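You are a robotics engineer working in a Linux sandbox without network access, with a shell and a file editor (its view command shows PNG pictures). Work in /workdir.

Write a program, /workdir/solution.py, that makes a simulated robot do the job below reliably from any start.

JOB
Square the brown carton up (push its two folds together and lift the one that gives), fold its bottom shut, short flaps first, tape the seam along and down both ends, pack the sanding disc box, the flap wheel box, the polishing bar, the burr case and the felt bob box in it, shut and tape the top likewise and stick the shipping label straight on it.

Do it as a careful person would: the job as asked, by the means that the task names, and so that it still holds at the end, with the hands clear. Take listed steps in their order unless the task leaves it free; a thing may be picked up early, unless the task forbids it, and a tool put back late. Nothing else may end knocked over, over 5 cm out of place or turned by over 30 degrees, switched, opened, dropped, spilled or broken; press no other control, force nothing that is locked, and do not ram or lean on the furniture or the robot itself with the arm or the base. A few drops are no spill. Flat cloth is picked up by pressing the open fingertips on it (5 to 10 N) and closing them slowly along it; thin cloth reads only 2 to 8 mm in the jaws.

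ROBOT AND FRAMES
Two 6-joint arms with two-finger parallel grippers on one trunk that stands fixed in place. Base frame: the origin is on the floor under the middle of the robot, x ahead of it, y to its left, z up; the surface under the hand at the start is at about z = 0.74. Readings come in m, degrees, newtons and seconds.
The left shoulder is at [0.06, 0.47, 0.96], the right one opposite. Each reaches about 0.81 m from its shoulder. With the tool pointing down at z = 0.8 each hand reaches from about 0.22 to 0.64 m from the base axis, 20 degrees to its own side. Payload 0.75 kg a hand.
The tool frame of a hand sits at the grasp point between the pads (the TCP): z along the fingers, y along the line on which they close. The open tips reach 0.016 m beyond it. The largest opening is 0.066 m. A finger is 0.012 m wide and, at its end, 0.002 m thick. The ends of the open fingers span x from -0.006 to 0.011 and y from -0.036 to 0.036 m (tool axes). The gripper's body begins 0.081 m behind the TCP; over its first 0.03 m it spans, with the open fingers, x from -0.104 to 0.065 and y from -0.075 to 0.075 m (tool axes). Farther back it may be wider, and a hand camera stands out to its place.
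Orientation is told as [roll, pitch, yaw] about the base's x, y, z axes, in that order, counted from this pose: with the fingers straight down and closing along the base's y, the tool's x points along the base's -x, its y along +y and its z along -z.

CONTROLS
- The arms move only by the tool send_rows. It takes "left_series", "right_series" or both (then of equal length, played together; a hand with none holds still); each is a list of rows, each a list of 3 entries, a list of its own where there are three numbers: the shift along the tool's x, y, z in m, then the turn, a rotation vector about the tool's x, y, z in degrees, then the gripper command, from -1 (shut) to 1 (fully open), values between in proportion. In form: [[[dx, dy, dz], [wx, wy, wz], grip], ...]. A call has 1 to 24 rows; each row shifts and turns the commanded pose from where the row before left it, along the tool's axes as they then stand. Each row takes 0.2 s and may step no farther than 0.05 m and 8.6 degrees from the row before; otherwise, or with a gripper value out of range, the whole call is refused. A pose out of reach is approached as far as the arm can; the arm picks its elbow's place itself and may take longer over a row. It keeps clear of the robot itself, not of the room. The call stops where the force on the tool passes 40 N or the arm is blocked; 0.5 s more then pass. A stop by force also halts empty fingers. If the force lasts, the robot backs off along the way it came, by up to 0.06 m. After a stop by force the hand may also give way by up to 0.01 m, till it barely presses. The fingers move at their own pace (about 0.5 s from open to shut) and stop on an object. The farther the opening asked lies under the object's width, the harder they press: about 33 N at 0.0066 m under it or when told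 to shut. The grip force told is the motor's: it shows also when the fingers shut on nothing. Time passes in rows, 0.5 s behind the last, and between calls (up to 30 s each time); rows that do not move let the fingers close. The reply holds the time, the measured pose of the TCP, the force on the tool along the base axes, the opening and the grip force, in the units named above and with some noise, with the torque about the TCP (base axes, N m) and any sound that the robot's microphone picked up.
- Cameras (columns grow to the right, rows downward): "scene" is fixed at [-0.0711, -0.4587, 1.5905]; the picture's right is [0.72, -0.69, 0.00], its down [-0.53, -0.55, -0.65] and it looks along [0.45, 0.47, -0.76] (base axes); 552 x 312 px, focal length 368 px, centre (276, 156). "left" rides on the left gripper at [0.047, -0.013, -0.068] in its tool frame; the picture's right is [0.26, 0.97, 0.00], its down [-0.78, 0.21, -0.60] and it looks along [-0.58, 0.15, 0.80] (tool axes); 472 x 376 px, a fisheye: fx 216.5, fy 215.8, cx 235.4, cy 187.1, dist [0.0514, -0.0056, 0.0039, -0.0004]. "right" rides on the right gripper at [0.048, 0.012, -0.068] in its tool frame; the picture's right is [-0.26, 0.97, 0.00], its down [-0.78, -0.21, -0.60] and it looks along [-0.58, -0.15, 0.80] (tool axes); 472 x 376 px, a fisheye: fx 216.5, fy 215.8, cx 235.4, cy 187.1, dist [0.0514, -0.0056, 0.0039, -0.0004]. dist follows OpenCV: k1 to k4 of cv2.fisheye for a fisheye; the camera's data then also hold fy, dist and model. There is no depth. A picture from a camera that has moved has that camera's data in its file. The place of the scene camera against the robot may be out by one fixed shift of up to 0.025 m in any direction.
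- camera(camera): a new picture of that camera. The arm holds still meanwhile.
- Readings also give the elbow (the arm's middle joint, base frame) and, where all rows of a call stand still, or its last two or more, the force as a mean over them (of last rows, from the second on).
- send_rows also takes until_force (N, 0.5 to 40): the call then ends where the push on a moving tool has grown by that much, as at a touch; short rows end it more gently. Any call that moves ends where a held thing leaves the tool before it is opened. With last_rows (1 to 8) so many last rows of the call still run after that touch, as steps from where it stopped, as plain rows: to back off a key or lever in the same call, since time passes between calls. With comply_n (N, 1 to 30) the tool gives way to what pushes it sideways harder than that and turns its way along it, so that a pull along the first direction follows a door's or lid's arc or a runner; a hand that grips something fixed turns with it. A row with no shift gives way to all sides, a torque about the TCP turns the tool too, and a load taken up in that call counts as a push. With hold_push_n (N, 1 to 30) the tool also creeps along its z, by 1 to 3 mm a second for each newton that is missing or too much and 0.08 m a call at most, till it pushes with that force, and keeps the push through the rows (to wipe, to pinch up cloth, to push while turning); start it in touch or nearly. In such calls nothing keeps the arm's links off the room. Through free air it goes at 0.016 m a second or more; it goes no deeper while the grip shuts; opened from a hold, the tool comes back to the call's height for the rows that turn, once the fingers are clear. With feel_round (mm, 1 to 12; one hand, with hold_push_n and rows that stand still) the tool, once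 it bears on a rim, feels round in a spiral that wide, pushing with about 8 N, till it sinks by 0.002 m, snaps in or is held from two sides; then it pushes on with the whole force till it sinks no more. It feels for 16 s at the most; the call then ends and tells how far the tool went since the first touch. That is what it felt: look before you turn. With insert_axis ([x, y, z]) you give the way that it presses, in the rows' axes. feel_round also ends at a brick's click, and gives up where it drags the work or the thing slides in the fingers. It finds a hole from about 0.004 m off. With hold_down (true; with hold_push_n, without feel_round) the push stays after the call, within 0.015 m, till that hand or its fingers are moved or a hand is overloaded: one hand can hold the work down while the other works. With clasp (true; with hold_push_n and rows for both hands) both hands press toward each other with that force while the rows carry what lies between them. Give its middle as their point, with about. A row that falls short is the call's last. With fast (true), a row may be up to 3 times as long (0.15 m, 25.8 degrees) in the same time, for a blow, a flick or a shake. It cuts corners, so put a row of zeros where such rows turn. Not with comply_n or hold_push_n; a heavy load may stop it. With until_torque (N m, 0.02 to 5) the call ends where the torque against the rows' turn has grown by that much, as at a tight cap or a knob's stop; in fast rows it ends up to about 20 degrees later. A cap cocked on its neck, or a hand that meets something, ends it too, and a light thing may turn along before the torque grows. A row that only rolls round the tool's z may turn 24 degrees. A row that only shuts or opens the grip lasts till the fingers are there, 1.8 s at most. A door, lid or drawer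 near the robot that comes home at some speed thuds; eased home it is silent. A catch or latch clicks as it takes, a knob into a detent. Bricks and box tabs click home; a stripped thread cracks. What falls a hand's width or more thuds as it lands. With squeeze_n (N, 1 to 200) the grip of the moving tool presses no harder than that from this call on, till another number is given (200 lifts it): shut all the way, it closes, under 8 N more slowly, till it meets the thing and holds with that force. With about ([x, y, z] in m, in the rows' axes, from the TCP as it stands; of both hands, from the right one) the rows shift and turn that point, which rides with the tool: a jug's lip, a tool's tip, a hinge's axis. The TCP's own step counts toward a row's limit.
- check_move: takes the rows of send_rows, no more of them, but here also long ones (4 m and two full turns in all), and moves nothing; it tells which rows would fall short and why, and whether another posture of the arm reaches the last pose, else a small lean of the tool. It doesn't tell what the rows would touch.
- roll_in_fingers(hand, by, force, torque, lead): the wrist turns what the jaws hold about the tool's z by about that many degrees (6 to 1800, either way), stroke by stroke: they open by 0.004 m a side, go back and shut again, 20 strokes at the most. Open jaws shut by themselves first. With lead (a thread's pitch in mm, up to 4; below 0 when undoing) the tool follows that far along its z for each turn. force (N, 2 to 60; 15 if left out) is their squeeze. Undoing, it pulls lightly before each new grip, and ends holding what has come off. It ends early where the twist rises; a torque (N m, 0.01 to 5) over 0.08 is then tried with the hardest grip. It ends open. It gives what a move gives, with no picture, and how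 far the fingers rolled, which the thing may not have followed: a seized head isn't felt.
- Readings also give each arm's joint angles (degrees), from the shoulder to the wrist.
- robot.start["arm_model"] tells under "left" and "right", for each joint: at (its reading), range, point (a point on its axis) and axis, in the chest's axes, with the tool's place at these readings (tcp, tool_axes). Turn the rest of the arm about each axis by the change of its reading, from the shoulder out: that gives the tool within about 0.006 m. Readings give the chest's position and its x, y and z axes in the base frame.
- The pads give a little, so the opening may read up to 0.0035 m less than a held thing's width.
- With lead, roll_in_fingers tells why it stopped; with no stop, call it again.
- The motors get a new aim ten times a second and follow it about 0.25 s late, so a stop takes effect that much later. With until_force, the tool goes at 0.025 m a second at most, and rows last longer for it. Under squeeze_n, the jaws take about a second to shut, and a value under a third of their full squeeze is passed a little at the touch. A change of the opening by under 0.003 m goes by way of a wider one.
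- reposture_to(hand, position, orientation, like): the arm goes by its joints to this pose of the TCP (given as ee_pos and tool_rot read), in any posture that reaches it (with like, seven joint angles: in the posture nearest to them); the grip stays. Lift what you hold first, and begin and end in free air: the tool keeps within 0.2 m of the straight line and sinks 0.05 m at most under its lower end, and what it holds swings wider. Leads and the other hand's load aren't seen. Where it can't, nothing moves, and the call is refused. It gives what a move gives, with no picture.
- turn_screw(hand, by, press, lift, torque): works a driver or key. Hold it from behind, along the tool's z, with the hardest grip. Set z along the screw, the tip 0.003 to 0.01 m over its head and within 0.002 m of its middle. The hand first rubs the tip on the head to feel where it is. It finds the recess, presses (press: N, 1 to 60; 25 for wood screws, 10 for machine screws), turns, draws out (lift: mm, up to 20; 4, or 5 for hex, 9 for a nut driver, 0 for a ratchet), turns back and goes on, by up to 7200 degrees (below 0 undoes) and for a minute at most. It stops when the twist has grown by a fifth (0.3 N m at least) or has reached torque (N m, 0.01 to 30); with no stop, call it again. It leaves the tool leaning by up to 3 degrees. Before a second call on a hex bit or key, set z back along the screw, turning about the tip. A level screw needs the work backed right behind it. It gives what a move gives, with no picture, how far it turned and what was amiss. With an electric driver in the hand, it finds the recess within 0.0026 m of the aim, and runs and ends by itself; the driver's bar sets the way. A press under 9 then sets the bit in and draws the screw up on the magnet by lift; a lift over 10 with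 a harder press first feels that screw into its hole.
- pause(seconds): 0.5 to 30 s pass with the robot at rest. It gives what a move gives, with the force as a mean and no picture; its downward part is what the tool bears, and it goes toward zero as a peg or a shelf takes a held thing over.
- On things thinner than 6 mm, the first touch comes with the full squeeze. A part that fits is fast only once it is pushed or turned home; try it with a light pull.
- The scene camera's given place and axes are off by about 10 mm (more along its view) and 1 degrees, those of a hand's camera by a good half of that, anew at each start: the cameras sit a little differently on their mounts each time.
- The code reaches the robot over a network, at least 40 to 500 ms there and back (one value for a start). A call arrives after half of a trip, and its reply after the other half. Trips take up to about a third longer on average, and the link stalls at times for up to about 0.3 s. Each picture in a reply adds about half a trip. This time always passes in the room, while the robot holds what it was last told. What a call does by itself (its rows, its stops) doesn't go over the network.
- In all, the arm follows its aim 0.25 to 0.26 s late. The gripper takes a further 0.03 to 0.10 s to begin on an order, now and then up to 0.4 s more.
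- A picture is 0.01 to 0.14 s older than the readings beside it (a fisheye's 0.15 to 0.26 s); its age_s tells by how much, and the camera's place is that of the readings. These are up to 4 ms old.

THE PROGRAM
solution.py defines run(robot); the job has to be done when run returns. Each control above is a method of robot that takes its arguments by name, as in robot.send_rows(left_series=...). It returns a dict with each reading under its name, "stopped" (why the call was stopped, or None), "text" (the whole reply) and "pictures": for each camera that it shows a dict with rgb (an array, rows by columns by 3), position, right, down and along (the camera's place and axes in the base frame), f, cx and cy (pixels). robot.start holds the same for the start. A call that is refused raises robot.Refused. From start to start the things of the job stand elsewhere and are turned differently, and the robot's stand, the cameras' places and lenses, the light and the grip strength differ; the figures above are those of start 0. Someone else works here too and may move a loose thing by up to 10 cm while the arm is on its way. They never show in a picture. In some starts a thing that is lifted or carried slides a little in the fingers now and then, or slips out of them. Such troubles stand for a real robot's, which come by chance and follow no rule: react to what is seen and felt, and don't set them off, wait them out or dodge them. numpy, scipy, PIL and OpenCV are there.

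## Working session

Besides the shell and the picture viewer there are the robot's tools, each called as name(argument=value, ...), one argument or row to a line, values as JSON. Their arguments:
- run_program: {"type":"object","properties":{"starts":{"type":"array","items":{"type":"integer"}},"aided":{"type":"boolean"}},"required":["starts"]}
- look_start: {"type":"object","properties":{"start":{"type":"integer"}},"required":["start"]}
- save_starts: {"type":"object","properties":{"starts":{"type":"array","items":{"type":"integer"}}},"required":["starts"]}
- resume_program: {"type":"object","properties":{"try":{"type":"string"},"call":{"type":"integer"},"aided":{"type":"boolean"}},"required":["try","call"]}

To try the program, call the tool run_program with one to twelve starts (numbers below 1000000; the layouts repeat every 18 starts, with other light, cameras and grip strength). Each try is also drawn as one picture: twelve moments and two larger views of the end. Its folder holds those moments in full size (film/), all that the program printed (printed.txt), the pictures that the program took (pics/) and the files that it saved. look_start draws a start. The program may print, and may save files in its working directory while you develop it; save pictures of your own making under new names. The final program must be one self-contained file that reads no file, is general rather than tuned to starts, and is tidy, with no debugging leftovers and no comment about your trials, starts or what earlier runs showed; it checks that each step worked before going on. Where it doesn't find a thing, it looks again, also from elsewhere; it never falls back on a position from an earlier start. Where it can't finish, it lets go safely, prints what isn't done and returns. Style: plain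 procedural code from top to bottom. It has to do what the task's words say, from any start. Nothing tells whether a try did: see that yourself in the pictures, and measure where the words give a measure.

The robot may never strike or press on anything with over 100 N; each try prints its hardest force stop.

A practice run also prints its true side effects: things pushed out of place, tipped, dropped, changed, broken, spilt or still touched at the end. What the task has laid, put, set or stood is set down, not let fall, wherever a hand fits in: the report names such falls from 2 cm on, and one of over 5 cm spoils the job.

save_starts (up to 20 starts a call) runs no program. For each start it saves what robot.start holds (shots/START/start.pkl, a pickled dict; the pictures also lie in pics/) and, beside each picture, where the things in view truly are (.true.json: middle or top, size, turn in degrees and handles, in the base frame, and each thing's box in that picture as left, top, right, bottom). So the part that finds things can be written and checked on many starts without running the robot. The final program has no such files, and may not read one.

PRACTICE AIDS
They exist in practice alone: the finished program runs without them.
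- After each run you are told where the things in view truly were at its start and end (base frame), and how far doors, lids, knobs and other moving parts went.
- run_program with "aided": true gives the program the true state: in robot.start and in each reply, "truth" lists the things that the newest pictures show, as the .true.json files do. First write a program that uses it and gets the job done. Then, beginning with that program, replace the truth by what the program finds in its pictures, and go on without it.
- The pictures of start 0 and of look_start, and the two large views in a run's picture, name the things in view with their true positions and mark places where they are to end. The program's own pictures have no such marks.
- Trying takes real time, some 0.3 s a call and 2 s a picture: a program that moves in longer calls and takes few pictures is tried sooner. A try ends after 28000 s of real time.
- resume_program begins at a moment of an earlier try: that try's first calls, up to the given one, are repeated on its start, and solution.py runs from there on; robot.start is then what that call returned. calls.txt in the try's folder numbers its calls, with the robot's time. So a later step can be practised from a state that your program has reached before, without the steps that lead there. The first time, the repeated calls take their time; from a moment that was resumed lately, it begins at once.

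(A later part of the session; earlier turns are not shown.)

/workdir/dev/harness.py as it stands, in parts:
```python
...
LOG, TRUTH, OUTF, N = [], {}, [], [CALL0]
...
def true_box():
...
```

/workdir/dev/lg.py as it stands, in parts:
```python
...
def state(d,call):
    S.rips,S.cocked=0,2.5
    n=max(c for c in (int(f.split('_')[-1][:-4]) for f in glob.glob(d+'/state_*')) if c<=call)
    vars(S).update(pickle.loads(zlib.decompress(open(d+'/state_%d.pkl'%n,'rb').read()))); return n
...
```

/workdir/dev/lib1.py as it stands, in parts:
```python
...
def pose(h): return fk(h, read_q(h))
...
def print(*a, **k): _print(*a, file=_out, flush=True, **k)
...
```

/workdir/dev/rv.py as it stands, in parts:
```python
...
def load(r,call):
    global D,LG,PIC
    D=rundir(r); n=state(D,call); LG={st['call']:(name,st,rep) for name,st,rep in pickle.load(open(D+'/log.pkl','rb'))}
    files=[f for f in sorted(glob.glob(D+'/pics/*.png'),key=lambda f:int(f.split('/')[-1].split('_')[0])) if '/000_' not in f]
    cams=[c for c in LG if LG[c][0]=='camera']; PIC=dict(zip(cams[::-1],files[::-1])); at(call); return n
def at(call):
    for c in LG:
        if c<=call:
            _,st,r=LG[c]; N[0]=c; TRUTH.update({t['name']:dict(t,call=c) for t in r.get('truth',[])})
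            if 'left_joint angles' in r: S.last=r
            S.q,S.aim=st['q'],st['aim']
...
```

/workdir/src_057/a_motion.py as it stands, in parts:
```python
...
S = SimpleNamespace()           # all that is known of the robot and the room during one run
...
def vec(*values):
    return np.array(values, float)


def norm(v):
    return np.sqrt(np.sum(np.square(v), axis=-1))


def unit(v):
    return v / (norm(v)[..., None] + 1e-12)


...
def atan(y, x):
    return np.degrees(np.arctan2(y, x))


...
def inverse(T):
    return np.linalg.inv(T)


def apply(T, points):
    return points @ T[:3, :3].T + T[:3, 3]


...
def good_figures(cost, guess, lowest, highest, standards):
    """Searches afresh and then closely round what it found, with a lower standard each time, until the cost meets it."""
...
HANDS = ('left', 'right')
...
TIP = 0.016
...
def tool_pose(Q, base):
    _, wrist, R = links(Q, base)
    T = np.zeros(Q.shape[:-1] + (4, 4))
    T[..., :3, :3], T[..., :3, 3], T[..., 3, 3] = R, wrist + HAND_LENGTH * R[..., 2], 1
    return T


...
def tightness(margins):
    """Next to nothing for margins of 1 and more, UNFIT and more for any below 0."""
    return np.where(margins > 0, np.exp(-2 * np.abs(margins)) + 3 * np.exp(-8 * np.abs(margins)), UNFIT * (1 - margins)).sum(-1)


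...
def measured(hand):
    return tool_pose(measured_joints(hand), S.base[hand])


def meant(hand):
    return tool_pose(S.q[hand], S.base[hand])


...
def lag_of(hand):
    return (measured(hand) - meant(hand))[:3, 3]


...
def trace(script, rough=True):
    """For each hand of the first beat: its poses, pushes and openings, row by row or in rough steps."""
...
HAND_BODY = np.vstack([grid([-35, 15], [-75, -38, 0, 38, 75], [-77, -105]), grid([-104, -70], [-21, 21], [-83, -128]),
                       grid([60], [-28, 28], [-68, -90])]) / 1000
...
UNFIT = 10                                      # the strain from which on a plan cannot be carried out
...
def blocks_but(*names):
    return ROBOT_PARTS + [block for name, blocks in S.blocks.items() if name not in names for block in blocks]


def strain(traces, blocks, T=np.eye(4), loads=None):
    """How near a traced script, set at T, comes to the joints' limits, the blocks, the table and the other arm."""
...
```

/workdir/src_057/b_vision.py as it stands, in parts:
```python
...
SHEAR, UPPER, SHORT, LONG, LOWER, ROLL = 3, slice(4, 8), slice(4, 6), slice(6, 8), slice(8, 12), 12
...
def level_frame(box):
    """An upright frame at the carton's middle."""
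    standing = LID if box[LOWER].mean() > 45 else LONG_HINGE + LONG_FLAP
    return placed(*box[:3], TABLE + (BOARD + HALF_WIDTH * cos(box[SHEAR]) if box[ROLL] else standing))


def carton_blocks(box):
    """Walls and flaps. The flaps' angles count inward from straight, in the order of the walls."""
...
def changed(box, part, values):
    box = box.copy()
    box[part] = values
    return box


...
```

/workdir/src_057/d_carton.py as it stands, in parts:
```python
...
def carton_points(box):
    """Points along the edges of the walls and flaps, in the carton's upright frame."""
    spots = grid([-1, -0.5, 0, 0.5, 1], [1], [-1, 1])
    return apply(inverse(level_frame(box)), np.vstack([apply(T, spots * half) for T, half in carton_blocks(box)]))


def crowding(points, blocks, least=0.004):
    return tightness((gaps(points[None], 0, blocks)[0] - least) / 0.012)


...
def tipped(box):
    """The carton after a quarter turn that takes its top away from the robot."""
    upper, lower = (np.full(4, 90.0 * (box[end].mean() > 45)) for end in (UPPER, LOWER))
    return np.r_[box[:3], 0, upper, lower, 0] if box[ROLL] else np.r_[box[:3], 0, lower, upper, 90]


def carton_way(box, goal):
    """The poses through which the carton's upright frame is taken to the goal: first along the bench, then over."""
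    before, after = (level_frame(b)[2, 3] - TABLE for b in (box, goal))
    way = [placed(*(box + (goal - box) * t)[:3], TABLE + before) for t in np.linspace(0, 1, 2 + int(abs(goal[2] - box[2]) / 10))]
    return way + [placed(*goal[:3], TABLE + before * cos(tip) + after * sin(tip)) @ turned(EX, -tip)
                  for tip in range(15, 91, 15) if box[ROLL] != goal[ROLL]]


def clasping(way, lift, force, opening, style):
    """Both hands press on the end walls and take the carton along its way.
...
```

View /workdir/runs/057_start28/film/10_628s.png

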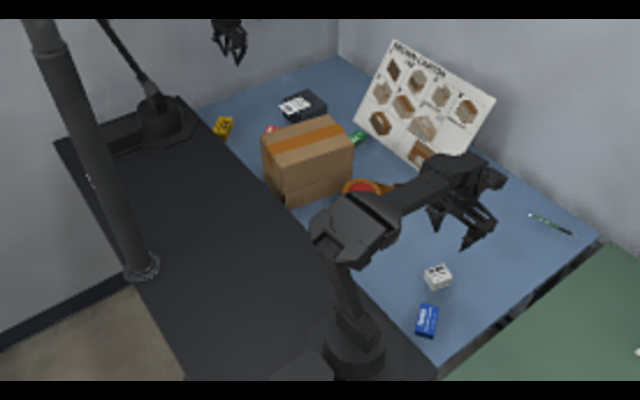

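```bash
cd /workdir; for f in runs/0[3-5]*/out.txt; do grep -A2 "held thing left" $f | grep TROUBLE | sed "s|^|$(echo $f | cut -d/ -f2) |" | sed 's/TROUBLE an arm was stopped on its way//' | cut -c1-150; done; grep -h -c "slipped out" runs/05*/out.txt | sort | uniq -c
```

```text
053_start10 309 t924  ['pack', 'insist', 'pack_item', 'perform', 'play']
053_start6 368 t1062  ['pack_item', 'carry_out', 'go_to_start', 'travel', 'play']
053_start8 163 t540  ['ready_gun', 'see_gun_hold', 'go_to_start', 'travel', 'play']
054_start2 224 t707  ['insist', 'ready_gun', 'take_gun', 'perform', 'play']
054_start3 221 t686  ['insist', 'ready_gun', 'take_gun', 'perform', 'play']
054_start8 304 t1011  ['pack', 'insist', 'pack_item', 'perform', 'play']
054_start8 348 t1117  ['pack', 'insist', 'pack_item', 'perform', 'play']
055_start11 275 t963  ['pack', 'insist', 'pack_item', 'perform', 'play']
055_start9 276 t878  ['pack', 'insist', 'pack_item', 'perform', 'play']
055_start9 419 t1255  ['insist', 'ready_gun', 'take_gun', 'perform', 'play']
055_start9 513 t1503  ['insist', 'ready_gun', 'take_gun', 'perform', 'play']
056_start28 228 t780  ['pack_item', 'carry_out', 'go_to_start', 'travel', 'play']
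057_start28 187 t600  ['put_gun_back', 'carry_out', 'go_to_start', 'travel', 'play']
057_start53 266 t962  ['pack', 'insist', 'pack_item', 'perform', 'play']
     55 0
```

```bash
cd /workdir; cat dev/rv.py; cat dev/gap.py; cat dev/lg.py; cat rep.py
```

```text
# replay helpers: load('48_13', call) -> state + log;  view_at(call) -> view as take_view gives it; draw(view, blocks)
import sys; _A=sys.argv[1:]; sys.argv=['x']; __name__='m'
exec(open('/workdir/dev/lg.py').read())
def load(r,call):
    global D,LG,PIC
    D=rundir(r); n=state(D,call); LG={st['call']:(name,st,rep) for name,st,rep in pickle.load(open(D+'/log.pkl','rb'))}
    files=[f for f in sorted(glob.glob(D+'/pics/*.png'),key=lambda f:int(f.split('/')[-1].split('_')[0])) if '/000_' not in f]
    cams=[c for c in LG if LG[c][0]=='camera']; PIC=dict(zip(cams[::-1],files[::-1])); at(call); return n
def at(call):
    for c in LG:
        if c<=call:
            _,st,r=LG[c]; N[0]=c; TRUTH.update({t['name']:dict(t,call=c) for t in r.get('truth',[])})
            if 'left_joint angles' in r: S.last=r
            S.q,S.aim=st['q'],st['aim']
def view_at(call):
    at(call); hand,p=next(iter(LG[call][2]['pictures'].items())); assert hand in PIC[call],(hand,PIC[call])
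    S.robot=SimpleNamespace(camera=lambda camera:{'pictures':{hand:dict(p,rgb=cv2.imread(PIC[call])[...,::-1])}}); return take_view(hand)
def cams(who,first=0): return [c for c in PIC if c>=first and who in LG[c][1]['who'] and 'scene' not in PIC[c]]
PAL=np.array([[0,0,0],[100,120,150],[128,128,128],[255,255,255],[180,140,90],[255,128,0],[255,255,0],[255,0,0],[0,200,0],[0,0,255],[60,0,60]],np.uint8)
def draw(view,blocks=(),sc=2,kind=False,pts=(),box=None):
    im=cv2.resize(PAL[view.kind] if kind else view.rgb.clip(0,255).astype(np.uint8),None,fx=sc,fy=sc,interpolation=cv2.INTER_NEAREST if kind else cv2.INTER_CUBIC)
    P=([*silhouette(blocks,view,.003)[2]] if len(blocks) else [])+([*project(view,np.array(pts))] if len(pts) else [])
    for p in P: cv2.circle(im,tuple(((p+.5)*sc).astype(int).tolist()),1,(0,255,0),-1)
    if box:
        c=np.clip((np.mean(P,0)*sc).astype(int),box,np.array(im.shape[1::-1])-box); im=im[c[1]-box:c[1]+box,c[0]-box:c[0]+box]
    return im[::-1,::-1,::-1]
def sheet(ims,cols):
    ims=list(ims)+[ims[0]*0]*(-len(ims)%cols); cv2.imwrite('/workdir/view/a.png',np.vstack([np.hstack(ims[i:i+cols]) for i in range(0,len(ims),cols)]))
for a in _A: exec(open(a).read() if a.endswith('.py') else a)
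def near(r,calls,hand='left'):
    load(r,calls[0])
    for c in calls:
        at(c); q=measured_joints(hand); C,R=body(hand,q[None],LG[c][2][hand+'_grip_width'],load_of()); out=[]
        for name,bl in [('robot%d'%i,[b]) for i,b in enumerate(ROBOT_PARTS)]+list(S.blocks.items())+[('table',[BENCH_TOP])]:
            g=[gaps(C[:,i:i+1],R[i],bl).min() for i in range(len(R))]; i=int(np.argmin(g))
            if g[i]<.03: out.append('%s %.0f(#%d)'%(name,g[i]*1000,i))
        print(c,q.round(),(measured_joints(hand)-S.q[hand]).round(1),measured(hand)[:3,3].round(3),'wrist',links(q,S.base[hand])[1].round(3),S.last[hand+'_ft_force'],S.last[hand+'_ft_torque'],out)
# lg.py run_start first last : per-call hand state + true box
import sys; A=sys.argv[1:]
exec(open('/workdir/dev/ds.py').read().replace("if os.path.exists('/workdir/view/a.png'): os.remove('/workdir/view/a.png')",''))
for f in sorted(glob.glob('/workdir/src/[a-w]_*.py')): exec(compile(open(f).read(),f,'exec'))
CALL0=0; SNAP=[]; H=open('/workdir/dev/harness.py').read(); exec(H[:H.index("after('perform'")])
def rundir(r): n,s=r.split('_'); return '/workdir/runs/%03d_start%s'%(int(n),s)
def state(d,call):
    S.rips,S.cocked=0,2.5
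    n=max(c for c in (int(f.split('_')[-1][:-4]) for f in glob.glob(d+'/state_*')) if c<=call)
    vars(S).update(pickle.loads(zlib.decompress(open(d+'/state_%d.pkl'%n,'rb').read()))); return n
if __name__=='__main__':
    d=rundir(A[0]); n0=state(d,int(A[1]))
    for name,st,r in pickle.load(open(d+'/log.pkl','rb')):
        N[0]=st['call']; TRUTH.update({t['name']:dict(t,call=N[0]) for t in r.get('truth',[])})
        if N[0]==n0 and 'common' not in vars(S): S.common=np.r_[((np.array(TRUTH['brown carton']['centre'])+TRUTH['brown carton back wall']['centre'])/2)[:2]-S.box[:2],0]
        if 'g' in A: S.load['right']=gun_load(gun_hold())
        if int(A[1])<=N[0]<=int(A[2]) and 't' in r:
            S.last=r; S.q=st['q']; S.aim=st['aim']; print(N[0],r['t'],[w for w in st['who'] if w not in('wrapped','call','play','perform','work','carry_out')][-1],*([gun_text(),np.round(r['right_ft_force']),r['right_grip_width']] if 'g' in A else [hands_text(['right']),S.q['right'].round(),(measured_joints('right')-S.q['right']).round(1),[TRUTH.get('red tape gun',{}).get(k) for k in ('centre','yaw','tilt')]] if 'r' in A else [hands_text(['left']),S.q['left'].round(),(measured_joints('left')-S.q['left']).round(1)] if 'l' in A else [hands_text(HANDS),'|',true_box()]),r.get('heard') or '')
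import re
def _p(f): return '/workdir/src/%s.py'%f if '/' not in f else f
def rep(f,*pairs):
    p=_p(f); s=open(p).read()
    for a,b in zip(pairs[::2],pairs[1::2]):
        if s.count(a)==1: s=s.replace(a,b)
        else: print('NOT REPLACED',f,s.count(a),a[:80])
    open(p,'w').write(s)
def fun(f,new,after=None):
    """replace top-level function(s) by name; new ones go behind the one before (or behind `after`)"""
    p=_p(f); s=open(p).read(); find=lambda name: re.search(r'^def %s\(.*?(?=\n\n\n|\n?\Z)'%name,s,re.S|re.M)
    last=find(after).end() if after else None
    for part in re.split(r'\n\n\n(?=def )',new.strip('\n')):
        m=find(re.match(r'def (\w+)',part).group(1))
        if m: s=s[:m.start()]+part+s[m.end():]; last=m.start()+len(part)
        else:
            last=len(s.rstrip('\n')) if last is None else last; s=s[:last]+'\n\n\n'+part+s[last:]; last+=3+len(part)
    open(p,'w').write(s)
def drop(f,*names):
    p=_p(f); s=open(p).read()
    for name in names: s=re.sub(r'\n\n\ndef %s\(.*?(?=\n\n\n|\n?\Z)'%name,'',s,flags=re.S)
    open(p,'w').write(s)
```

```bash
cd /workdir; cat > dev/tipl.py <<'E'
def tipl(r,calls):
    load(r,calls[0])
    for c in calls:
        at(c); P=[apply(meant(h),vec(-.0035,0,TIP)) for h in HANDS]; M=[apply(measured(h),vec(-.0035,0,TIP)) for h in HANDS]
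        d=P[1]-P[0]
        print(c,'meant mid',((P[0]+P[1])*500).round(),'yaw %.0f'%atan(d[1],d[0]),'meas',(M[0]*1000).round(),(M[1]*1000).round(),true_box()[:40])
    for n,t in TRUTH.items():
        if not n.startswith('brown') and 'centre' in t and norm(np.array(t['centre'][:2])-P[0][:2]/2-P[1][:2]/2)<.3: print(n,t['centre'],t.get('yaw'),t['call'],S.pose[n][:3,3] if n in S.pose else '')
E
python dev/rv.py dev/tipl.py "tipl('57_28',[233,234,235,236,238])"; python dev/rv.py dev/tipl.py "tipl('56_28',[242,243,244,245,246,247])"; grep -n -e "^2[34][0-9] " runs/056_start28/out.txt | cut -c1-200 | head -30
```

```text
233 meant mid [321.  20. 864.] yaw -11 meas [195.  44. 864.] [447.  -6. 864.] (333.0 79.0 864) yaw -9.7 tilt 90 wall 8
234 meant mid [311.  70. 876.] yaw -47 meas [233. 149. 876.] [391. -11. 876.] (323.0 106.0 864)? yaw -44.6 tilt 90 wal
235 meant mid [349. 123. 913.] yaw -68 meas [310. 220. 920.] [378.  31. 920.] (322.0 131.5 864)? yaw -67.8 tilt 90 wal
236 meant mid [362. 128. 943.] yaw -68 meas [330. 226. 920.] [396.  38. 920.] (329.5 134.5 863)? yaw -67.8 tilt 90 wal
238 meant mid [371. 143. 962.] yaw -77 meas [ 342.  248. 1003.] [395.  37. 921.] (383.0 143.0 863) yaw -67.6 tilt 91 wall
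sanding disc box [0.363, 0.309, 0.759] 42.0 238 [0.362 0.305 0.759]
polishing bar [0.561, 0.139, 0.753] -170.0 238 [0.559 0.132 0.753]
shipping label [0.473, 0.345, 0.815] -90.0 238 
label feeder [0.511, 0.345, 0.777] -90.0 220 
red tape gun [0.371, -0.097, 0.769] 4.0 234 
242 meant mid [ 365.  -27. 1010.] yaw -65 meas [ 326.   56. 1007.] [ 406. -111. 1009.] (435.5 10.0 790) yaw -76.7 tilt 90 wall 
243 meant mid [411. -55. 987.] yaw -97 meas [419.   0. 961.] [ 407. -110. 1009.] (435.5 10.0 790) yaw -76.7 tilt 90 wall 
244 meant mid [411. -55. 987.] yaw -97 meas [419.   0. 961.] [ 407. -110. 1009.] (435.5 10.0 790) yaw -76.7 tilt 90 wall 
245 meant mid [377. 101. 949.] yaw -82 meas [349. 313. 887.] [ 407. -110. 1010.] (435.5 10.0 790) yaw -76.7 tilt 90 wall 
246 meant mid [377. 101. 949.] yaw -82 meas [349. 313. 887.] [ 407. -110. 1010.] (435.5 10.0 790) yaw -76.7 tilt 90 wall 
247 meant mid [399.  50. 949.] yaw -88 meas [392. 211. 888.] [ 407. -110. 1009.] (435.5 10.0 790) yaw -76.7 tilt 90 wall 
sanding disc box [0.411, 0.213, 0.759] 45.0 247 [0.363 0.305 0.759]
polishing bar [0.561, 0.139, 0.753] -170.0 247 [0.559 0.132 0.753]
99:239 t796    agreement 0.80 1.50
100:242 t803    agreement 0.95 1.80
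101:242 t803  SEEN (430.9 4.7) yaw -77.1 wall 90 up[  4   5 -39 -40] low[90 90 90 90] roll 0 cpu 11
102:242 t803  TRUE (435.5 10.0 790) yaw -76.7 tilt 90 wall 89.8 b[89 89? 90? 90?] t[0 0 -39 -36]
103:246 t818    place sanding disc box [0.409 0.208 0.759] 44 err [-1.8 -5.4  0. ] -1.4 tilt 0
104:248 t821    place sanding disc box [0.409 0.208 0.759] 44 err [-2.3 -5.2  0. ] -1.2 tilt 0
```

```bash
cd /workdir; cat >> dev/tipl.py <<'E'
def raw(r,calls):
    load(r,calls[0])
    for c in calls:
        print(c,[(t['name'][13:],t.get('centre'),t.get('tilt')) for t in LG[c][2].get('truth',[]) if t['name'].startswith('brown') and 'flap' not in t['name']])
E
python dev/rv.py dev/tipl.py "raw('57_28',[233,234,235,236,238])"; grep -e STOP runs/056_start28/out.txt | cut -c1-120; python dev/lg.py 56_28 183 215 | grep -e move_c -e back | cut -c1-170
```

```text
233 [('', [0.32, 0.003, 0.864], 90), ('inside', None, None), ('left wall', [0.223, 0.098, 0.864], None), ('right wall', [0.444, 0.06, 0.864], None)]
234 [('', [0.3, 0.057, 0.864], 90), ('inside', None, None), ('left wall', [0.274, 0.19, 0.864], None), ('right wall', [0.434, 0.033, 0.864], None)]
235 [('', [0.298, 0.108, 0.864], 90), ('inside', None, None), ('left wall', [0.328, 0.241, 0.864], None), ('right wall', [0.412, 0.034, 0.864], None)]
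236 [('', [0.313, 0.114, 0.863], 90), ('inside', None, None), ('left wall', [0.342, 0.247, 0.863], None), ('right wall', [0.427, 0.04, 0.863], None)]
238 [('', [0.312, 0.114, 0.864], 91), ('inside', None, None), ('right wall', [0.426, 0.04, 0.863], None), ('left wall', [0.341, 0.246, 0.863], None), ('back wall', [0.454, 0.172, 0.862], None)]
228 t778 STOP stopped in row 11 (left hand): the held thing left the tool; the commanded pose is now the measured one t:
186 608.9 put_gun_back l err[-1  0  1] F[3 0 0] w66.0 r err[1 0 0] F[ 0  1 -2] w21.8 | (371.5 -55.5 864) yaw -31.5 tilt 90 wall 89.8 b[90 90 90 90] t[0 0? 1? 0?] 
188 615.6 put_gun_back l err[-1  0  1] F[3 0 0] w66.0 r err[1 0 1] F[ 1 -1  3] w21.9 | (371.5 -55.5 864) yaw -31.5 tilt 90 wall 89.8 b[90 90 90 90] t[0 0 1 0?] 
190 619.2 put_gun_back l err[-1  0  2] F[2 0 0] w66.0 r err[-1 -1 -4] F[ 2  0 -3] w66.0 | (371.5 -55.5 864)? yaw -31.5 tilt 90 wall 89.8 b[90 90 90 90] t[0 0 1 0?] 
199 665.0 move_carton l err[ 0  0 -1] F[ 0 -2  2] w11.6 r err[-1  0 -1] F[2 0 1] w11.7 | (371.5 -55.5 864) yaw -31.5 tilt 90 wall 89.8 b[90 90 90 90] t[0 0 1 1?] 
200 670.7 move_carton l err[-1 -2  3] F[-2 -1 -2] w11.6 r err[ 3 -2 -1] F[ 6 -4 -5] w11.7 | (364.0 -17.5 872)? yaw -65.7 tilt 96 wall 89.8 b[90 90 90 90] t[0 0 1? 1?] 
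201 676.3 move_carton l err[ 2  1 -1] F[-8  9  2] w11.6 r err[ 4 -1  3] F[-1 -8  5] w11.7 | (413.5 7.5 874)? yaw -75.5 tilt 136 wall 89.8 b[89 89 90 90] t[0 0 1? 1] 
202 679.2 move_carton l err[ 1  0 -1] F[ 4 -4 -2] w11.6 r err[ 1  0 -1] F[ 0  1 -4] w11.7 | (461.5 20.0 827)? yaw -75.5 tilt 90 wall 89.8 b[89 89 90 90] t[0 0 0 1] 
```

```bash
cd /workdir; cat >> dev/tipl.py <<'E'
def tips(pat):
    for d in sorted(glob.glob('/workdir/runs/'+pat)):
        try: L=pickle.load(open(d+'/log.pkl','rb'))
        except Exception: continue
        G=[[]]
        for name,st,r in L:
            if 'move_carton' in st['who'] and 'travel' not in st['who']: G[-1].append((st,r))
            elif G[-1]: G.append([])
        for g in G:
            if len(g)<3: continue
            state(d,g[0][0]['call'])
            if S.box[ROLL] or 'turn_over' not in g[0][0]['who']: continue
            B=inverse(level_frame(S.box)); out=[]
            for h in HANDS:
                T=B@tool_pose(g[0][0]['q'][h],S.base[h]); z=T[:3,2]
                out.append('%s cone %.0f lean %.0f y %.0f'%(h[0],atan(norm(z[1:]),abs(z[0])),atan(z[1],-z[2]),1000*apply(T,vec(-.0035,0,TIP))[1]))
            for st,r in g[1:]:
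                S.last=r; S.q=st['q']; M=[apply(measured(h),vec(-.0035,0,TIP)) for h in HANDS]; a=unit(M[1]-M[0])
                t=[t for t in r.get('truth',[]) if t['name']=='brown carton']
                out.append('| %s span %.0f F %.0f %.0f dz %.0f %.0f'%(t[0]['tilt'] if t else '-',1000*norm(M[1]-M[0]),-a@r['left_ft_force'],a@r['right_ft_force'],1000*lag_of('left')[2],1000*lag_of('right')[2]))
            print(d.split('/')[-1],g[0][0]['call'],*out[:4])
E
python dev/rv.py dev/tipl.py "tips('05[567]*')"
```

```text
055_start11 197 l cone 36 lean 20 y -35 r cone 41 lean 52 y -35 | 92 span 225 F 3 7 dz 2 0 | 177 span 226 F 9 8 dz -2 -1
055_start14 208 l cone 37 lean 22 y -35 r cone 40 lean 52 y -35 | 91 span 226 F 4 10 dz 2 2 | 178 span 228 F 10 9 dz -2 -0
055_start16 279 l cone 65 lean 36 y -35 r cone 38 lean 56 y -35 | 95 span 225 F 2 9 dz 1 -3 | 175 span 226 F 9 9 dz -2 -3
055_start2 422 l cone 37 lean 24 y -35 r cone 43 lean 57 y -35 | 91 span 227 F 2 6 dz -3 1 | 176 span 227 F 9 8 dz -4 -2
055_start3 232 l cone 36 lean 15 y -35 r cone 40 lean 52 y -35 | 93 span 226 F 7 7 dz 3 1 | 173 span 226 F 10 9 dz -1 -1
055_start30 222 l cone 65 lean 34 y -54 r cone 40 lean 60 y -54 | 96 span 226 F 3 8 dz 1 -0 | 139 span 226 F 9 9 dz -2 3
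055_start33 240 l cone 65 lean 38 y -35 r cone 38 lean 58 y -35 | 95 span 225 F 2 7 dz 2 -2 | 147 span 225 F 9 7 dz -1 4
055_start9 229 l cone 65 lean 36 y -37 r cone 40 lean 57 y -37 | 96 span 226 F 1 6 dz 3 -0 | 142 span 226 F -2 1 dz -1 8
056_start13 245 l cone 38 lean 23 y -35 r cone 40 lean 54 y -35 | 92 span 226 F 3 8 dz 2 -3 | 177 span 226 F 8 9 dz -3 -1
056_start16 232 l cone 40 lean 36 y -38 r cone 40 lean 53 y -38 | 91 span 225 F 2 9 dz -0 -2 | 172 span 226 F 10 10 dz -3 -1
056_start19 209 l cone 39 lean 31 y -35 r cone 44 lean 57 y -35 | 92 span 225 F 2 7 dz 1 -3 | 176 span 227 F 9 9 dz -2 -1
056_start22 242 l cone 65 lean 32 y -35 r cone 43 lean 73 y -35 | 97 span 224 F 2 8 dz 3 -2 | 135 span 225 F -3 3 dz -0 5
056_start25 197 l cone 37 lean 21 y -35 r cone 40 lean 53 y -35 | 91 span 225 F 4 9 dz 1 0 | 177 span 226 F 8 9 dz 1 -0
056_start26 244 l cone 63 lean 33 y -35 r cone 47 lean 79 y -35 | 90 span 225 F 8 8 dz 0 -3 | 91 span 207 F -2 2 dz 66 55
056_start26 261 l cone 30 lean 64 y -36 r cone 30 lean 68 y -36 | 107 span 226 F 9 10 dz -0 -1 | 180 span 251 F -3 -3 dz -3 0
056_start28 199 l cone 65 lean 34 y -35 r cone 39 lean 58 y -35 | 96 span 225 F 0 7 dz 3 -1 | 136 span 226 F 11 8 dz -1 3
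056_start36 198 l cone 65 lean 38 y -35 r cone 43 lean 73 y -35 | 102 span 226 F 7 6 dz 4 2 | 161 span 228 F -6 0 dz -0 3
056_start9 218 l cone 37 lean 17 y -35 r cone 39 lean 54 y -35 | 92 span 226 F 4 9 dz 2 1 | 177 span 225 F 8 8 dz 0 -2
057_start13 200 l cone 65 lean 34 y -36 r cone 39 lean 58 y -36 | 91 span 225 F 5 12 dz 2 -2 | 175 span 225 F 14 12 dz -1 -2
057_start16 203 l cone 40 lean 35 y -36 r cone 42 lean 54 y -36 | 91 span 225 F 4 10 dz 1 -1 | 171 span 226 F 11 11 dz -1 -1
057_start28 233 l cone 65 lean 28 y -55 r cone 51 lean 75 y -55 | 90 span 225 F 4 10 dz 1 0 | 90 span 201 F 6 3 dz 7 7
057_start38 207 l cone 36 lean 21 y -43 r cone 42 lean 58 y -43 | 91 span 226 F 4 9 dz -0 2 | 177 span 226 F 12 11 dz -2 -2
057_start39 211 l cone 35 lean 15 y -35 r cone 43 lean 54 y -35 | 91 span 224 F 4 8 dz 4 -0 | 177 span 225 F 12 10 dz -1 -1
057_start42 202 l cone 35 lean 15 y -36 r cone 41 lean 57 y -36 | 91 span 226 F 6 12 dz 3 -0 | 177 span 226 F 12 12 dz -0 -1
057_start47 191 l cone 65 lean 36 y -35 r cone 40 lean 55 y -35 | 97 span 226 F 4 9 dz 3 -1 | 158 span 226 F 0 4 dz 1 6
057_start5 201 l cone 36 lean 20 y -35 r cone 43 lean 52 y -35 | 91 span 226 F 5 9 dz 0 4 | 178 span 227 F 11 12 dz -2 -0
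057_start50 199 l cone 37 lean 23 y -35 r cone 41 lean 52 y -35 | 91 span 226 F 5 11 dz 5 1 | 178 span 226 F 12 10 dz -1 -2
057_start53 201 l cone 65 lean 29 y -35 r cone 43 lean 72 y -35 | 90 span 226 F 3 12 dz 1 0 | 174 span 225 F 15 12 dz 1 4
```

```bash
cd /workdir; cat > dev/tipp.py <<'E'
def tipplan(r,call,hi=65,pen=0.0):
    load(r,call); box=S.box; goal=tipped(box)
    blocks, points, walls = blocks_but('carton'), carton_points(S.box), carton_blocks(S.box)
    manner, heights = (0.012, 7, 0.012), (0.035, 0.055)
    def cost(x):
        way = carton_way(box, changed(goal, slice(3), x[:3]))
        script = clasping(way, *manner, x[3:])
        hands = np.vstack([apply(a.pose, HAND_BODY) for a in script[2].acts.values()])
        return (strain(trace(script), blocks) + crowding(hands, walls, 0)
                + crowding(np.vstack([apply(T, points) for T in way[1:]]), blocks) + tightness(vec(x[0] - S.edge - 0.055) / 0.03))+pen*np.maximum(0,x[[3,5]]-42).sum()
    x, least = good_figures(cost, [*box[:3], 40, 0, 40, 0, 0], [0.31, -0.1, -110, 30, -40, 30, -40, heights[0]],
                            [0.52, 0.14, -12, hi, 30, hi, 30, heights[1]], (3, 5, UNFIT, UNFIT))
    print(r,box[:3],'hi',hi,x.round(2),round(least,2))
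E
time python dev/rv.py dev/tipp.py "
for r,c in (('57_28',233),('56_26',244),('57_13',200),('57_47',191),('57_53',201),('56_22',242),('56_36',198),('55_30',222),('57_5',201)):
    tipplan(r,c); tipplan(r,c,44)"
```

```text
57_28 [  0.332   0.074 -10.977] hi 65 [  0.36   0.13 -67.98  64.99  17.28  51.21 -29.56   0.05] 4.27
57_28 [  0.332   0.074 -10.977] hi 44 [  0.4    0.13 -68.82  38.31  21.33  44.   -29.51   0.05] 45.04
56_26 [  0.4    -0.067 -32.499] hi 65 [  0.42  -0.09 -72.35  61.51  11.7   46.96 -33.9    0.04] 0.31
56_26 [  0.4    -0.067 -32.499] hi 44 [  0.43   0.01 -74.44  34.89  29.73  43.92 -26.65   0.04] 0.54
57_13 [  0.353  -0.014 -28.124] hi 65 [  0.38   0.06 -77.53  37.4   22.56  39.87  -9.31   0.04] 0.69
57_13 [  0.353  -0.014 -28.124] hi 44 [  0.38   0.06 -77.76  37.42  22.43  40.17  -9.73   0.04] 0.68
57_47 [  0.369  -0.042 -30.422] hi 65 [  0.38  -0.02 -78.27  64.96   9.39  39.85 -10.67   0.04] 0.45
57_47 [  0.369  -0.042 -30.422] hi 44 [  0.38   0.01 -80.62  36.25  26.14  41.09  -7.57   0.04] 0.6
57_53 [  0.345  -0.071 -32.307] hi 65 [  0.39  -0.03 -71.19  64.91  16.33  43.83 -28.39   0.04] 0.32
57_53 [  0.345  -0.071 -32.307] hi 44 [  0.4    0.02 -74.45  35.12  29.93  41.86 -22.15   0.04] 0.52
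56_22 [  0.359  -0.042 -31.519] hi 65 [  0.39  -0.03 -72.95  64.88  12.6   42.45 -26.59   0.04] 0.29
56_22 [  0.359  -0.042 -31.519] hi 44 [  0.4    0.02 -74.98  35.24  29.89  41.67 -23.05   0.04] 0.48
56_36 [  0.392  -0.04  -32.505] hi 65 [  0.42  -0.05 -74.65  64.96   7.06  43.19 -27.96   0.04] 0.32
56_36 [  0.392  -0.04  -32.505] hi 44 [  0.42   0.02 -75.45  35.19  29.83  41.24 -22.61   0.04] 0.53
55_30 [  0.36    0.003 -26.638] hi 65 [  0.38   0.01 -76.23  64.98  10.68  40.65 -13.71   0.04] 0.44
55_30 [  0.36    0.003 -26.638] hi 44 [  0.38   0.02 -78.37  35.97  29.95  41.63 -12.28   0.04] 0.56
57_5 [  0.348  -0.005 -24.444] hi 65 [  0.37   0.   -77.45  64.99  12.39  41.74 -10.74   0.04] 0.57
57_5 [  0.348  -0.005 -24.444] hi 44 [  0.37   0.01 -79.52  36.45  25.24  42.53  -7.14   0.04] 0.69
real	5m40.252s
user	5m10.882s
sys	0m28.264s
```

```bash
cd /workdir; grep -e "^2[78][0-9] " -e "^29[0-9] " runs/057_start5/out.txt | cut -c1-200 | head -24; python dev/rv.py dev/gap.py "near('57_5',[281,283],'left'); print(LG[283][2].get('stopped'))
for r,c in (('57_5',412),('57_50',373)):
    near(r,[c-1,c],'left'); near(r,[c-1,c],'right'); print(S.aim, S.box[:3])"; grep -A3 "^412 " runs/057_start5/calls.txt | cut -c1-400
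```

```text
271 t859    reach_for l err[ 0 -1  0] F[ 0 -1  2] w63.4 |  
273 t860    reach_for l err[ 1  1 -2] F[ 0  1 -4] w63.4 |  
275 t863    place flap wheel box [0.398 0.373 0.758] 78 err [1.5 0.8 0. ] 0.1 tilt 0
277 t866    place flap wheel box [0.398 0.373 0.758] 78 err [1.1 0.7 0. ] 0.1 tilt 0
279 t872    place flap wheel box [0.399 0.373 0.758] 78 err [1.7 0.9 0. ] -0.0 tilt 0
281 t875    reach_for l err[0 0 0] F[ 1 -1  2] w63.4 |  
283 t875 STOP stopped in row 5 (left hand): the force on the tool passed its limit at 45 N (the readings are from after the stop); the commanded pose is now the measured one t: 877.1 left_ee_pos: [0.3
283 t877 TROUBLE an arm was stopped on its way ['insist', 'pack_item', 'reach_for', 'perform', 'play']
285 t881    back_off l err[ 3 -4 15] F[ 0  0 -3] w64.5 | (349.5 0.5 790)? yaw -89.4 tilt 90 wall 87.4 b[89? 89 90 90] t[0 0 -41 -39] 
290 t887    place flap wheel box [0.399 0.373 0.758] 78 err [1.9 0.9 0. ] -0.0 tilt 0
292 t891    reach_for l err[1 0 0] F[ 0 -1  1] w64.5 |  
294 t892    reach_for l err[0 1 1] F[ 1 -2  2] w64.5 |  
296 t896    pack_item l err[2 1 0] F[ 0  0 -5] w47.3 | (349.5 0.5 790)? yaw -89.4 tilt 90 wall 87.4 b[89? 89 90? 90] t[0 0 -41? -39] 
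298 t903    pack_item l err[-1  0  1] F[0 0 2] w47.3 |  
299 t906    pack_item l err[ 1  0 -1] F[ 1 -2  2] w47.3 | (349.5 0.5 790) yaw -89.4 tilt 90 wall 87.4 b[89? 89 90 90] t[0 0 -41 -39] 
281 [-35.  20. 121.  36.  48.  39.] [-0.1  0.1 -0.3 -0.2  0.4  0.2] [0.388 0.342 0.809] wrist [0.344 0.268 0.989] [0.7, -0.9, 2.0] [0.12, 0.08, 0.04] ['label 1(#7)', 'flap wheel box 13(#0)']
283 [-35.  22. 122.  38.  44.  35.] [-1.9 -3.4  0.1 -2.7  2.8  0.9] [0.389 0.347 0.792] wrist [0.342 0.275 0.973] [-0.2, 0.4, -2.4] [-0.09, -0.09, -0.06] ['label -0(#7)', 'flap wheel box 9(#0)']
stopped in row 5 (left hand): the force on the tool passed its limit at 45 N (the readings are from after the stop); the commanded pose is now the measured one
411 [-50.  38.  75.   0.  67. -61.] [-0.   0.2 -0.2  0.1 -0.  -0.3] [0.387 0.079 0.841] wrist [0.387 0.079 1.041] [1.1, 0.3, 2.8] [0.15, 0.17, 0.0] ['carton -73(#2)']
412 [-50.  38.  75.   0.  67. -61.] [-0.   0.4 -0.1  0.1 -0.2 -0.4] [0.387 0.079 0.839] wrist [0.387 0.079 1.039] [1.8, 0.0, 1.9] [0.05, 0.11, 0.01] ['carton -75(#2)']
411 [ 86.  38.  79. -48.  61.   9.] [-0.   0.3 -0.2  0.  -0.  -0.1] [0.227 0.053 0.879] wrist [0.095 0.029 1.027] [-3.1, -6.0, 1.7] [-0.04, -0.06, 0.0] ['robot0 15(#5)', 'carton -8(#0)']
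412 [ 79.  47.  73. -50.  55.   6.] [-0.   0.4 -0.2  0.   0.1 -0.2] [0.293 0.065 0.83 ] wrist [0.162 0.041 0.979] [-3.2, -6.3, 16.4] [0.01, -0.66, -0.11] ['robot0 -1(#34)', 'carton -57(#0)']
{'left': array([-49.582,  37.907,  75.133,  -2.09 ,  65.986, -57.865]), 'right': array([ 78.223,  47.725,  73.317, -47.248,  55.504,   9.508])} [  0.357   0.074 -79.549]
372 [-51.  39.  74.   0.  67. -65.] [-0.2  0.1 -0.3  0.2  0.  -0.3] [0.381 0.074 0.843] wrist [0.38  0.074 1.042] [1.1, 0.3, 3.6] [0.12, 0.12, -0.04] ['carton -71(#3)']
373 [-51.  39.  75.   0.  67. -65.] [-0.2  0.4 -0.1  0.3 -0.2 -0.4] [0.381 0.075 0.839] wrist [0.38  0.074 1.039] [1.8, 1.4, 2.3] [-0.1, -0.03, -0.01] ['carton -75(#2)']
372 [ 86.  34.  86. -49.  57.   9.] [-0.  -0.1  0.1  0.3 -0.1 -0.2] [0.223 0.038 0.881] wrist [0.094 0.006 1.03 ] [-3.3, -6.1, 0.9] [-0.07, -0.15, -0.06] ['robot0 17(#5)', 'carton -6(#2)']
373 [ 78.  43.  79. -52.  50.   6.] [-0.2  0.3  0.2 -0.1 -0.5 -0. ] [0.29  0.054 0.829] wrist [0.161 0.022 0.978] [-2.1, -5.6, 10.2] [0.12, -0.31, 0.03] ['robot0 -1(#34)', 'carton -57(#0)']
{'left': array([-50.621,  38.241,  73.956,  -1.438,  68.199, -65.083]), 'right': array([ 78.265,  44.735,  79.726, -49.545,  50.061,   6.255])} [  0.353   0.068 -76.071]
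412 1236.0 s send_rows
413 1238.0 s pause
414 1240.6 s send_rows
415 1241.4 s reposture_to
```

```bash
cd /workdir; sed -n '/STEP 9/,/STEP 11/p' runs/057_start5/out.txt | grep -v agreem | cut -c1-150;  python dev/rv.py "
load('57_5',405)
ways=long_foldings(False,False); print(S.box[:3], folding_job(ways)(level_frame(S.box)))
for f,_ in ways:
    tr=trace(f); T=level_frame(S.box)
    for h in HANDS:
        Q=postures(h,T@tr[h][0]); print(h, joint_margins(Q).round(1), (gaps(*body(h,Q,tr[h][2],load_of()),blocks_but('carton')).min(0)*1000).round())
"
```

```text
381 t1112 STEP 9 folding the short top flaps
387 t1126    bend l err[-1 -1 -1] F[-3  2  2] w45.0 r err[-2  0 -1] F[-2 -4  2] w45.0 |  
389 t1133    bend l err[-4  2 -3] F[-1 -5 12] w45.0 r err[-4  0 -2] F[-2  6 12] w45.0 | (308.0 -1.0 790) yaw -92.3 tilt 90 wall 87.4 b[89 89 90 90?] t
391 t1149    bend l err[-1 -1  0] F[ 4 -2 -2] w45.0 r err[-1  1  2] F[ 4  3 -1] w45.0 | (308.0 -1.5 790) yaw -92.3 tilt 90 wall 87.5 b[89 89 90 90?] t
397 t1156  SEEN (308.0 -2.0) yaw -92.8 wall 93 up[ 81  81 -39 -42] low[90 90 90 90] roll 0 cpu 6
397 t1156  TRUE (308.0 -1.5 790) yaw -92.3 tilt 90 wall 87.5 b[89 89 90? 90?] t[77 79 -41 -39]
397 t1156 STEP 10 folding the long top flaps
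399 t1186    move_carton l err[-3  1  0] F[1 0 2] w49.9 r err[ 0 -3 -1] F[-1 -2  1] w49.9 |  
401 t1195    move_carton l err[1 0 0] F[-1  0 -4] w49.9 r err[-1  4 -1] F[-1  0 -3] w49.9 | (331.0 45.0 790) yaw -79.6 tilt 90 wall 87.4 b[89? 89 90 9
407 t1207  SEEN (357.2 74.4) yaw -79.5 wall 92 up[ 82  91 -40 -42] low[90 90 90 90] roll 0 cpu 14
407 t1207  TRUE (356.0 73.5 790) yaw -79.6 tilt 90 wall 87.4 b[89 89? 90? 90?] t[77 78 -41 -39]
410 t1225    bend l err[-1  2 -2] F[-4  6  0] w40.0 |  
412 t1230 STOP None t: 1236.0 left_ee_pos: [0.3858, 0.0792, 0.8391] left_tool_rot: [-1.4, 1.1, 9.3] left_ft_force: [1.8, 0.0, 1.9] left_ft_torque: [0.
412 t1236 TROUBLE an arm was stopped on its way ['bend', 'work', 'carry_out', 'perform', 'play']
414 t1240    back_off l err[ 1 -3  2] F[ 0  0 -3] w39.8 | (357.0 72.0 790) yaw -79.6 tilt 90 wall 87.5 b[89 89 90 90] t[90 90 90 -39] 
416 t1244    back_off r err[ -2  -3 -17] F[-1 -1 -3] w66.0 | (357.0 72.0 790) yaw -79.6 tilt 90 wall 87.5 b[89 89 90 90?] t[88 85 51 -39] 
420 t1250  SEEN (358.9 72.1) yaw -79.7 wall 93 up[ 82  91 -41  55] low[90 90 90 90] roll 0 cpu 9
420 t1250  TRUE (357.0 72.0 790) yaw -79.6 tilt 90 wall 87.5 b[89? 89 90? 90?] t[88 85 51 -39]
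422 t1283    move_carton l err[2 1 1] F[1 0 2] w49.7 r err[ 0 -1 -1] F[-1 -1  2] w49.9 |  
424 t1290    move_carton l err[ 1 -2 -2] F[ 0 -1 -3] w49.7 r err[ 1 -1  0] F[ 4  2 -2] w49.9 | (367.0 76.0 790) yaw -90.6 tilt 90 wall 87.5 b[89? 89 9
427 t1294  SEEN (378.1 94.7) yaw -90.5 wall 93 up[ 49  91 -40  54] low[90 90 90 90] roll 0 cpu 6
427 t1294  TRUE (375.5 94.5 790) yaw -90.6 tilt 90 wall 87.5 b[89? 89 90? 90?] t[88 85 51 -39]
429 t1305    bend l err[3 3 3] F[-5  5  5] w0.0 |  
432 t1320    bend l err[-4 -2 -4] F[-2  2 15] w0.0 r err[-7  2 -2] F[-5  0 21] w66.0 | (368.0 86.0 790) yaw -92.3 tilt 90 wall 87.5 b[89? 89 90 90] t[
434 t1335    bend l err[-3 -2 -3] F[-6  2  0] w0.0 r err[-1  1  1] F[ 1 -1 -2] w66.0 | (368.5 86.0 790) yaw -92.3 tilt 90 wall 87.5 b[89? 89? 90 90] t
443 t1362  SEEN (369.5 88.1) yaw -93.1 wall 93 up[84 91 61 52] low[90 90 90 90] roll 0 cpu 29
443 t1362  TRUE (368.5 86.0 790) yaw -92.3 tilt 90 wall 87.5 b[89? 89 90? 90?] t[88 88 53 53]
443 t1362 STEP 11 taping the top
[  0.308  -0.002 -92.795] [np.float64(24.116536174227285), np.float64(27.62682332681364)]
left [6.  3.9 1.8 8.1 2.7 6.  2.9 1.6] [105. 155.  40.  40. 158. 158. 168. 151. 124. 124.  40.  40.]
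right [ 2.2  5.2  3.6 11.9  3.3 14.1  5.3  3. ] [-15.  40.  40.  40.  40.  40.  40.  40.  40.  40.  40. 198.]
left [6.  3.9 1.8 6.8 2.7 5.6 1.7 1.1] [ 96. 155.  40.  40.  40. 175. 186. 151. 124. 124.  40.  40.]
right [ 2.2  7.4  3.6  8.5  6.1 11.3  2.5  3. ] [-19.  40. 177.  40.  40.  40.  40.  40.  40.  40.  40. 155.]
```

```bash
cd /workdir; python dev/rv.py "
load('57_5',407)
ways=long_foldings(False,False); J=folding_job(ways); print(S.box[:3], J(level_frame(S.box)), S.edge)
def show(T):
  for f,_ in ways:
    tr=trace(f)
    for h in HANDS:
        Q=postures(h,T@tr[h][0]); print(h, joint_margins(Q).round(1), (gaps(*body(h,Q,tr[h][2],load_of()),blocks_but('carton')).min(0)*1000).round())
show(level_frame(S.box))
for yaw in (-100,-90,-80,-70,-60):
    print(yaw)
    for x in (.33,.35,.37,.39,.41,.43): print(' ',x,[int(round(min(J(placed(x,y,yaw,TABLE+LID))))) for y in (-.06,-.03,0,.03,.06,.09,.12)])
"; for f in runs/05[67]*/out.txt; do sed -n '/STEP 10/,/STEP 11/p' $f | grep -e SEEN | cut -d' ' -f5-8 | tr '\n' ';'; echo; done
```

```text
[  0.357   0.074 -79.549] [np.float64(11.666824382288672), np.float64(13.473186178242528)] 0.17500000000000004
left [7.  5.6 2.9 7.4 3.4 5.2 2.5 1.4] [131. 152.  40.  40. 126.  90. 106.  40.  40.  40.  40.  40.]
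right [ 2.9  3.9  3.  11.8  4.5 15.4  4.6  3. ] [  0.  40.  40.  40.  40.  40.  40. 244.  40. 222.  40. 219.]
left [7.  5.6 2.9 5.7 3.4 4.6 1.4 0.8] [122. 143.  40.  40. 151. 101. 118.  40.  40.  40.  40.  40.]
right [ 3.3  6.1  3.8  8.5  7.7 12.8  1.1  2.9] [ -1.  40. 178.  40.  40.  40.  40. 202.  40. 179.  40. 180.]
-100
  0.33 [72, 28, 17, 17, 17, 19, 19]
  0.35 [73, 48, 12, 12, 12, 19, 19]
  0.37 [82, 63, 13, 12, 12, 13, 13]
  0.39 [77, 61, 37, 1, 1, 1, 1]
  0.41 [93, 68, 52, 3, 1, 1, 1]
  0.43 [101, 85, 60, 37, 1, 0, 0]
-90
  0.33 [69, 18, 17, 17, 17, 17, 19]
  0.35 [70, 45, 12, 12, 12, 12, 14]
  0.37 [78, 61, 12, 12, 12, 12, 13]
  0.39 [75, 58, 20, 1, 1, 1, 2]
  0.41 [82, 65, 49, 1, 1, 1, 1]
  0.43 [90, 74, 58, 35, 1, 0, 0]
-80
  0.33 [66, 17, 17, 17, 17, 17, 17]
  0.35 [67, 25, 12, 12, 12, 12, 12]
  0.37 [75, 55, 12, 12, 12, 12, 12]
  0.39 [71, 55, 12, 1, 1, 1, 1]
  0.41 [79, 62, 44, 1, 0, 0, 1]
  0.43 [87, 71, 55, 16, 0, 0, 1]
-70
  0.33 [62, 19, 18, 17, 16, 16, 15]
  0.35 [65, 14, 12, 12, 12, 12, 12]
  0.37 [72, 47, 12, 12, 12, 12, 12]
  0.39 [68, 51, 2, 1, 1, 1, 1]
  0.41 [76, 59, 36, 1, 0, 0, 0]
  0.43 [84, 68, 52, 10, 0, 0, 0]
-60
  0.33 [84, 48, 38, 37, 34, 29, 18]
  0.35 [89, 35, 32, 30, 26, 15, 12]
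  0.37 [73, 33, 17, 15, 12, 2, 1]
  0.39 [76, 61, 14, 12, 2, 1, 1]
  0.41 [74, 59, 19, 2, 1, 1, 0]
  0.43 [81, 65, 49, 2, 1, 1, 0]
(438.2 101.2) yaw -73.2;(440.1 101.2) yaw -73.8;
(379.1 70.5) yaw -77.3;(379.7 71.4) yaw -77.5;
(442.6 101.7) yaw -74.4;(443.1 101.0) yaw -74.4;
(432.1 92.3) yaw -73.9;(434.0 92.4) yaw -74.4;
(439.6 100.4) yaw -74.6;(440.7 100.0) yaw -74.6;
(438.8 97.5) yaw -75.0;(440.2 95.6) yaw -75.4;

(439.7 98.8) yaw -73.8;(442.9 95.8) yaw -75.4;

(437.5 100.3) yaw -75.0;(438.7 99.7) yaw -75.2;
(437.4 96.6) yaw -73.0;(440.5 96.0) yaw -74.4;
(372.9 69.5) yaw -74.7;(375.7 66.7) yaw -76.2;

(443.4 102.6) yaw -73.0;(443.1 102.2) yaw -72.6;
(440.8 97.6) yaw -74.4;(442.7 97.8) yaw -74.6;
(439.2 96.2) yaw -74.4;(441.4 96.0) yaw -75.1;
(372.1 76.4) yaw -72.6;(376.7 75.5) yaw -74.8;
(357.2 74.4) yaw -79.5;(358.9 72.1) yaw -79.7;(378.1 94.7) yaw -90.5;(369.5 88.1) yaw -93.1;
(352.6 68.1) yaw -76.1;(353.0 68.8) yaw -76.0;(408.7 -5.5) yaw -74.9;(410.1 -9.9) yaw -77.0;
(437.8 97.5) yaw -74.4;(441.7 95.1) yaw -75.4;
```

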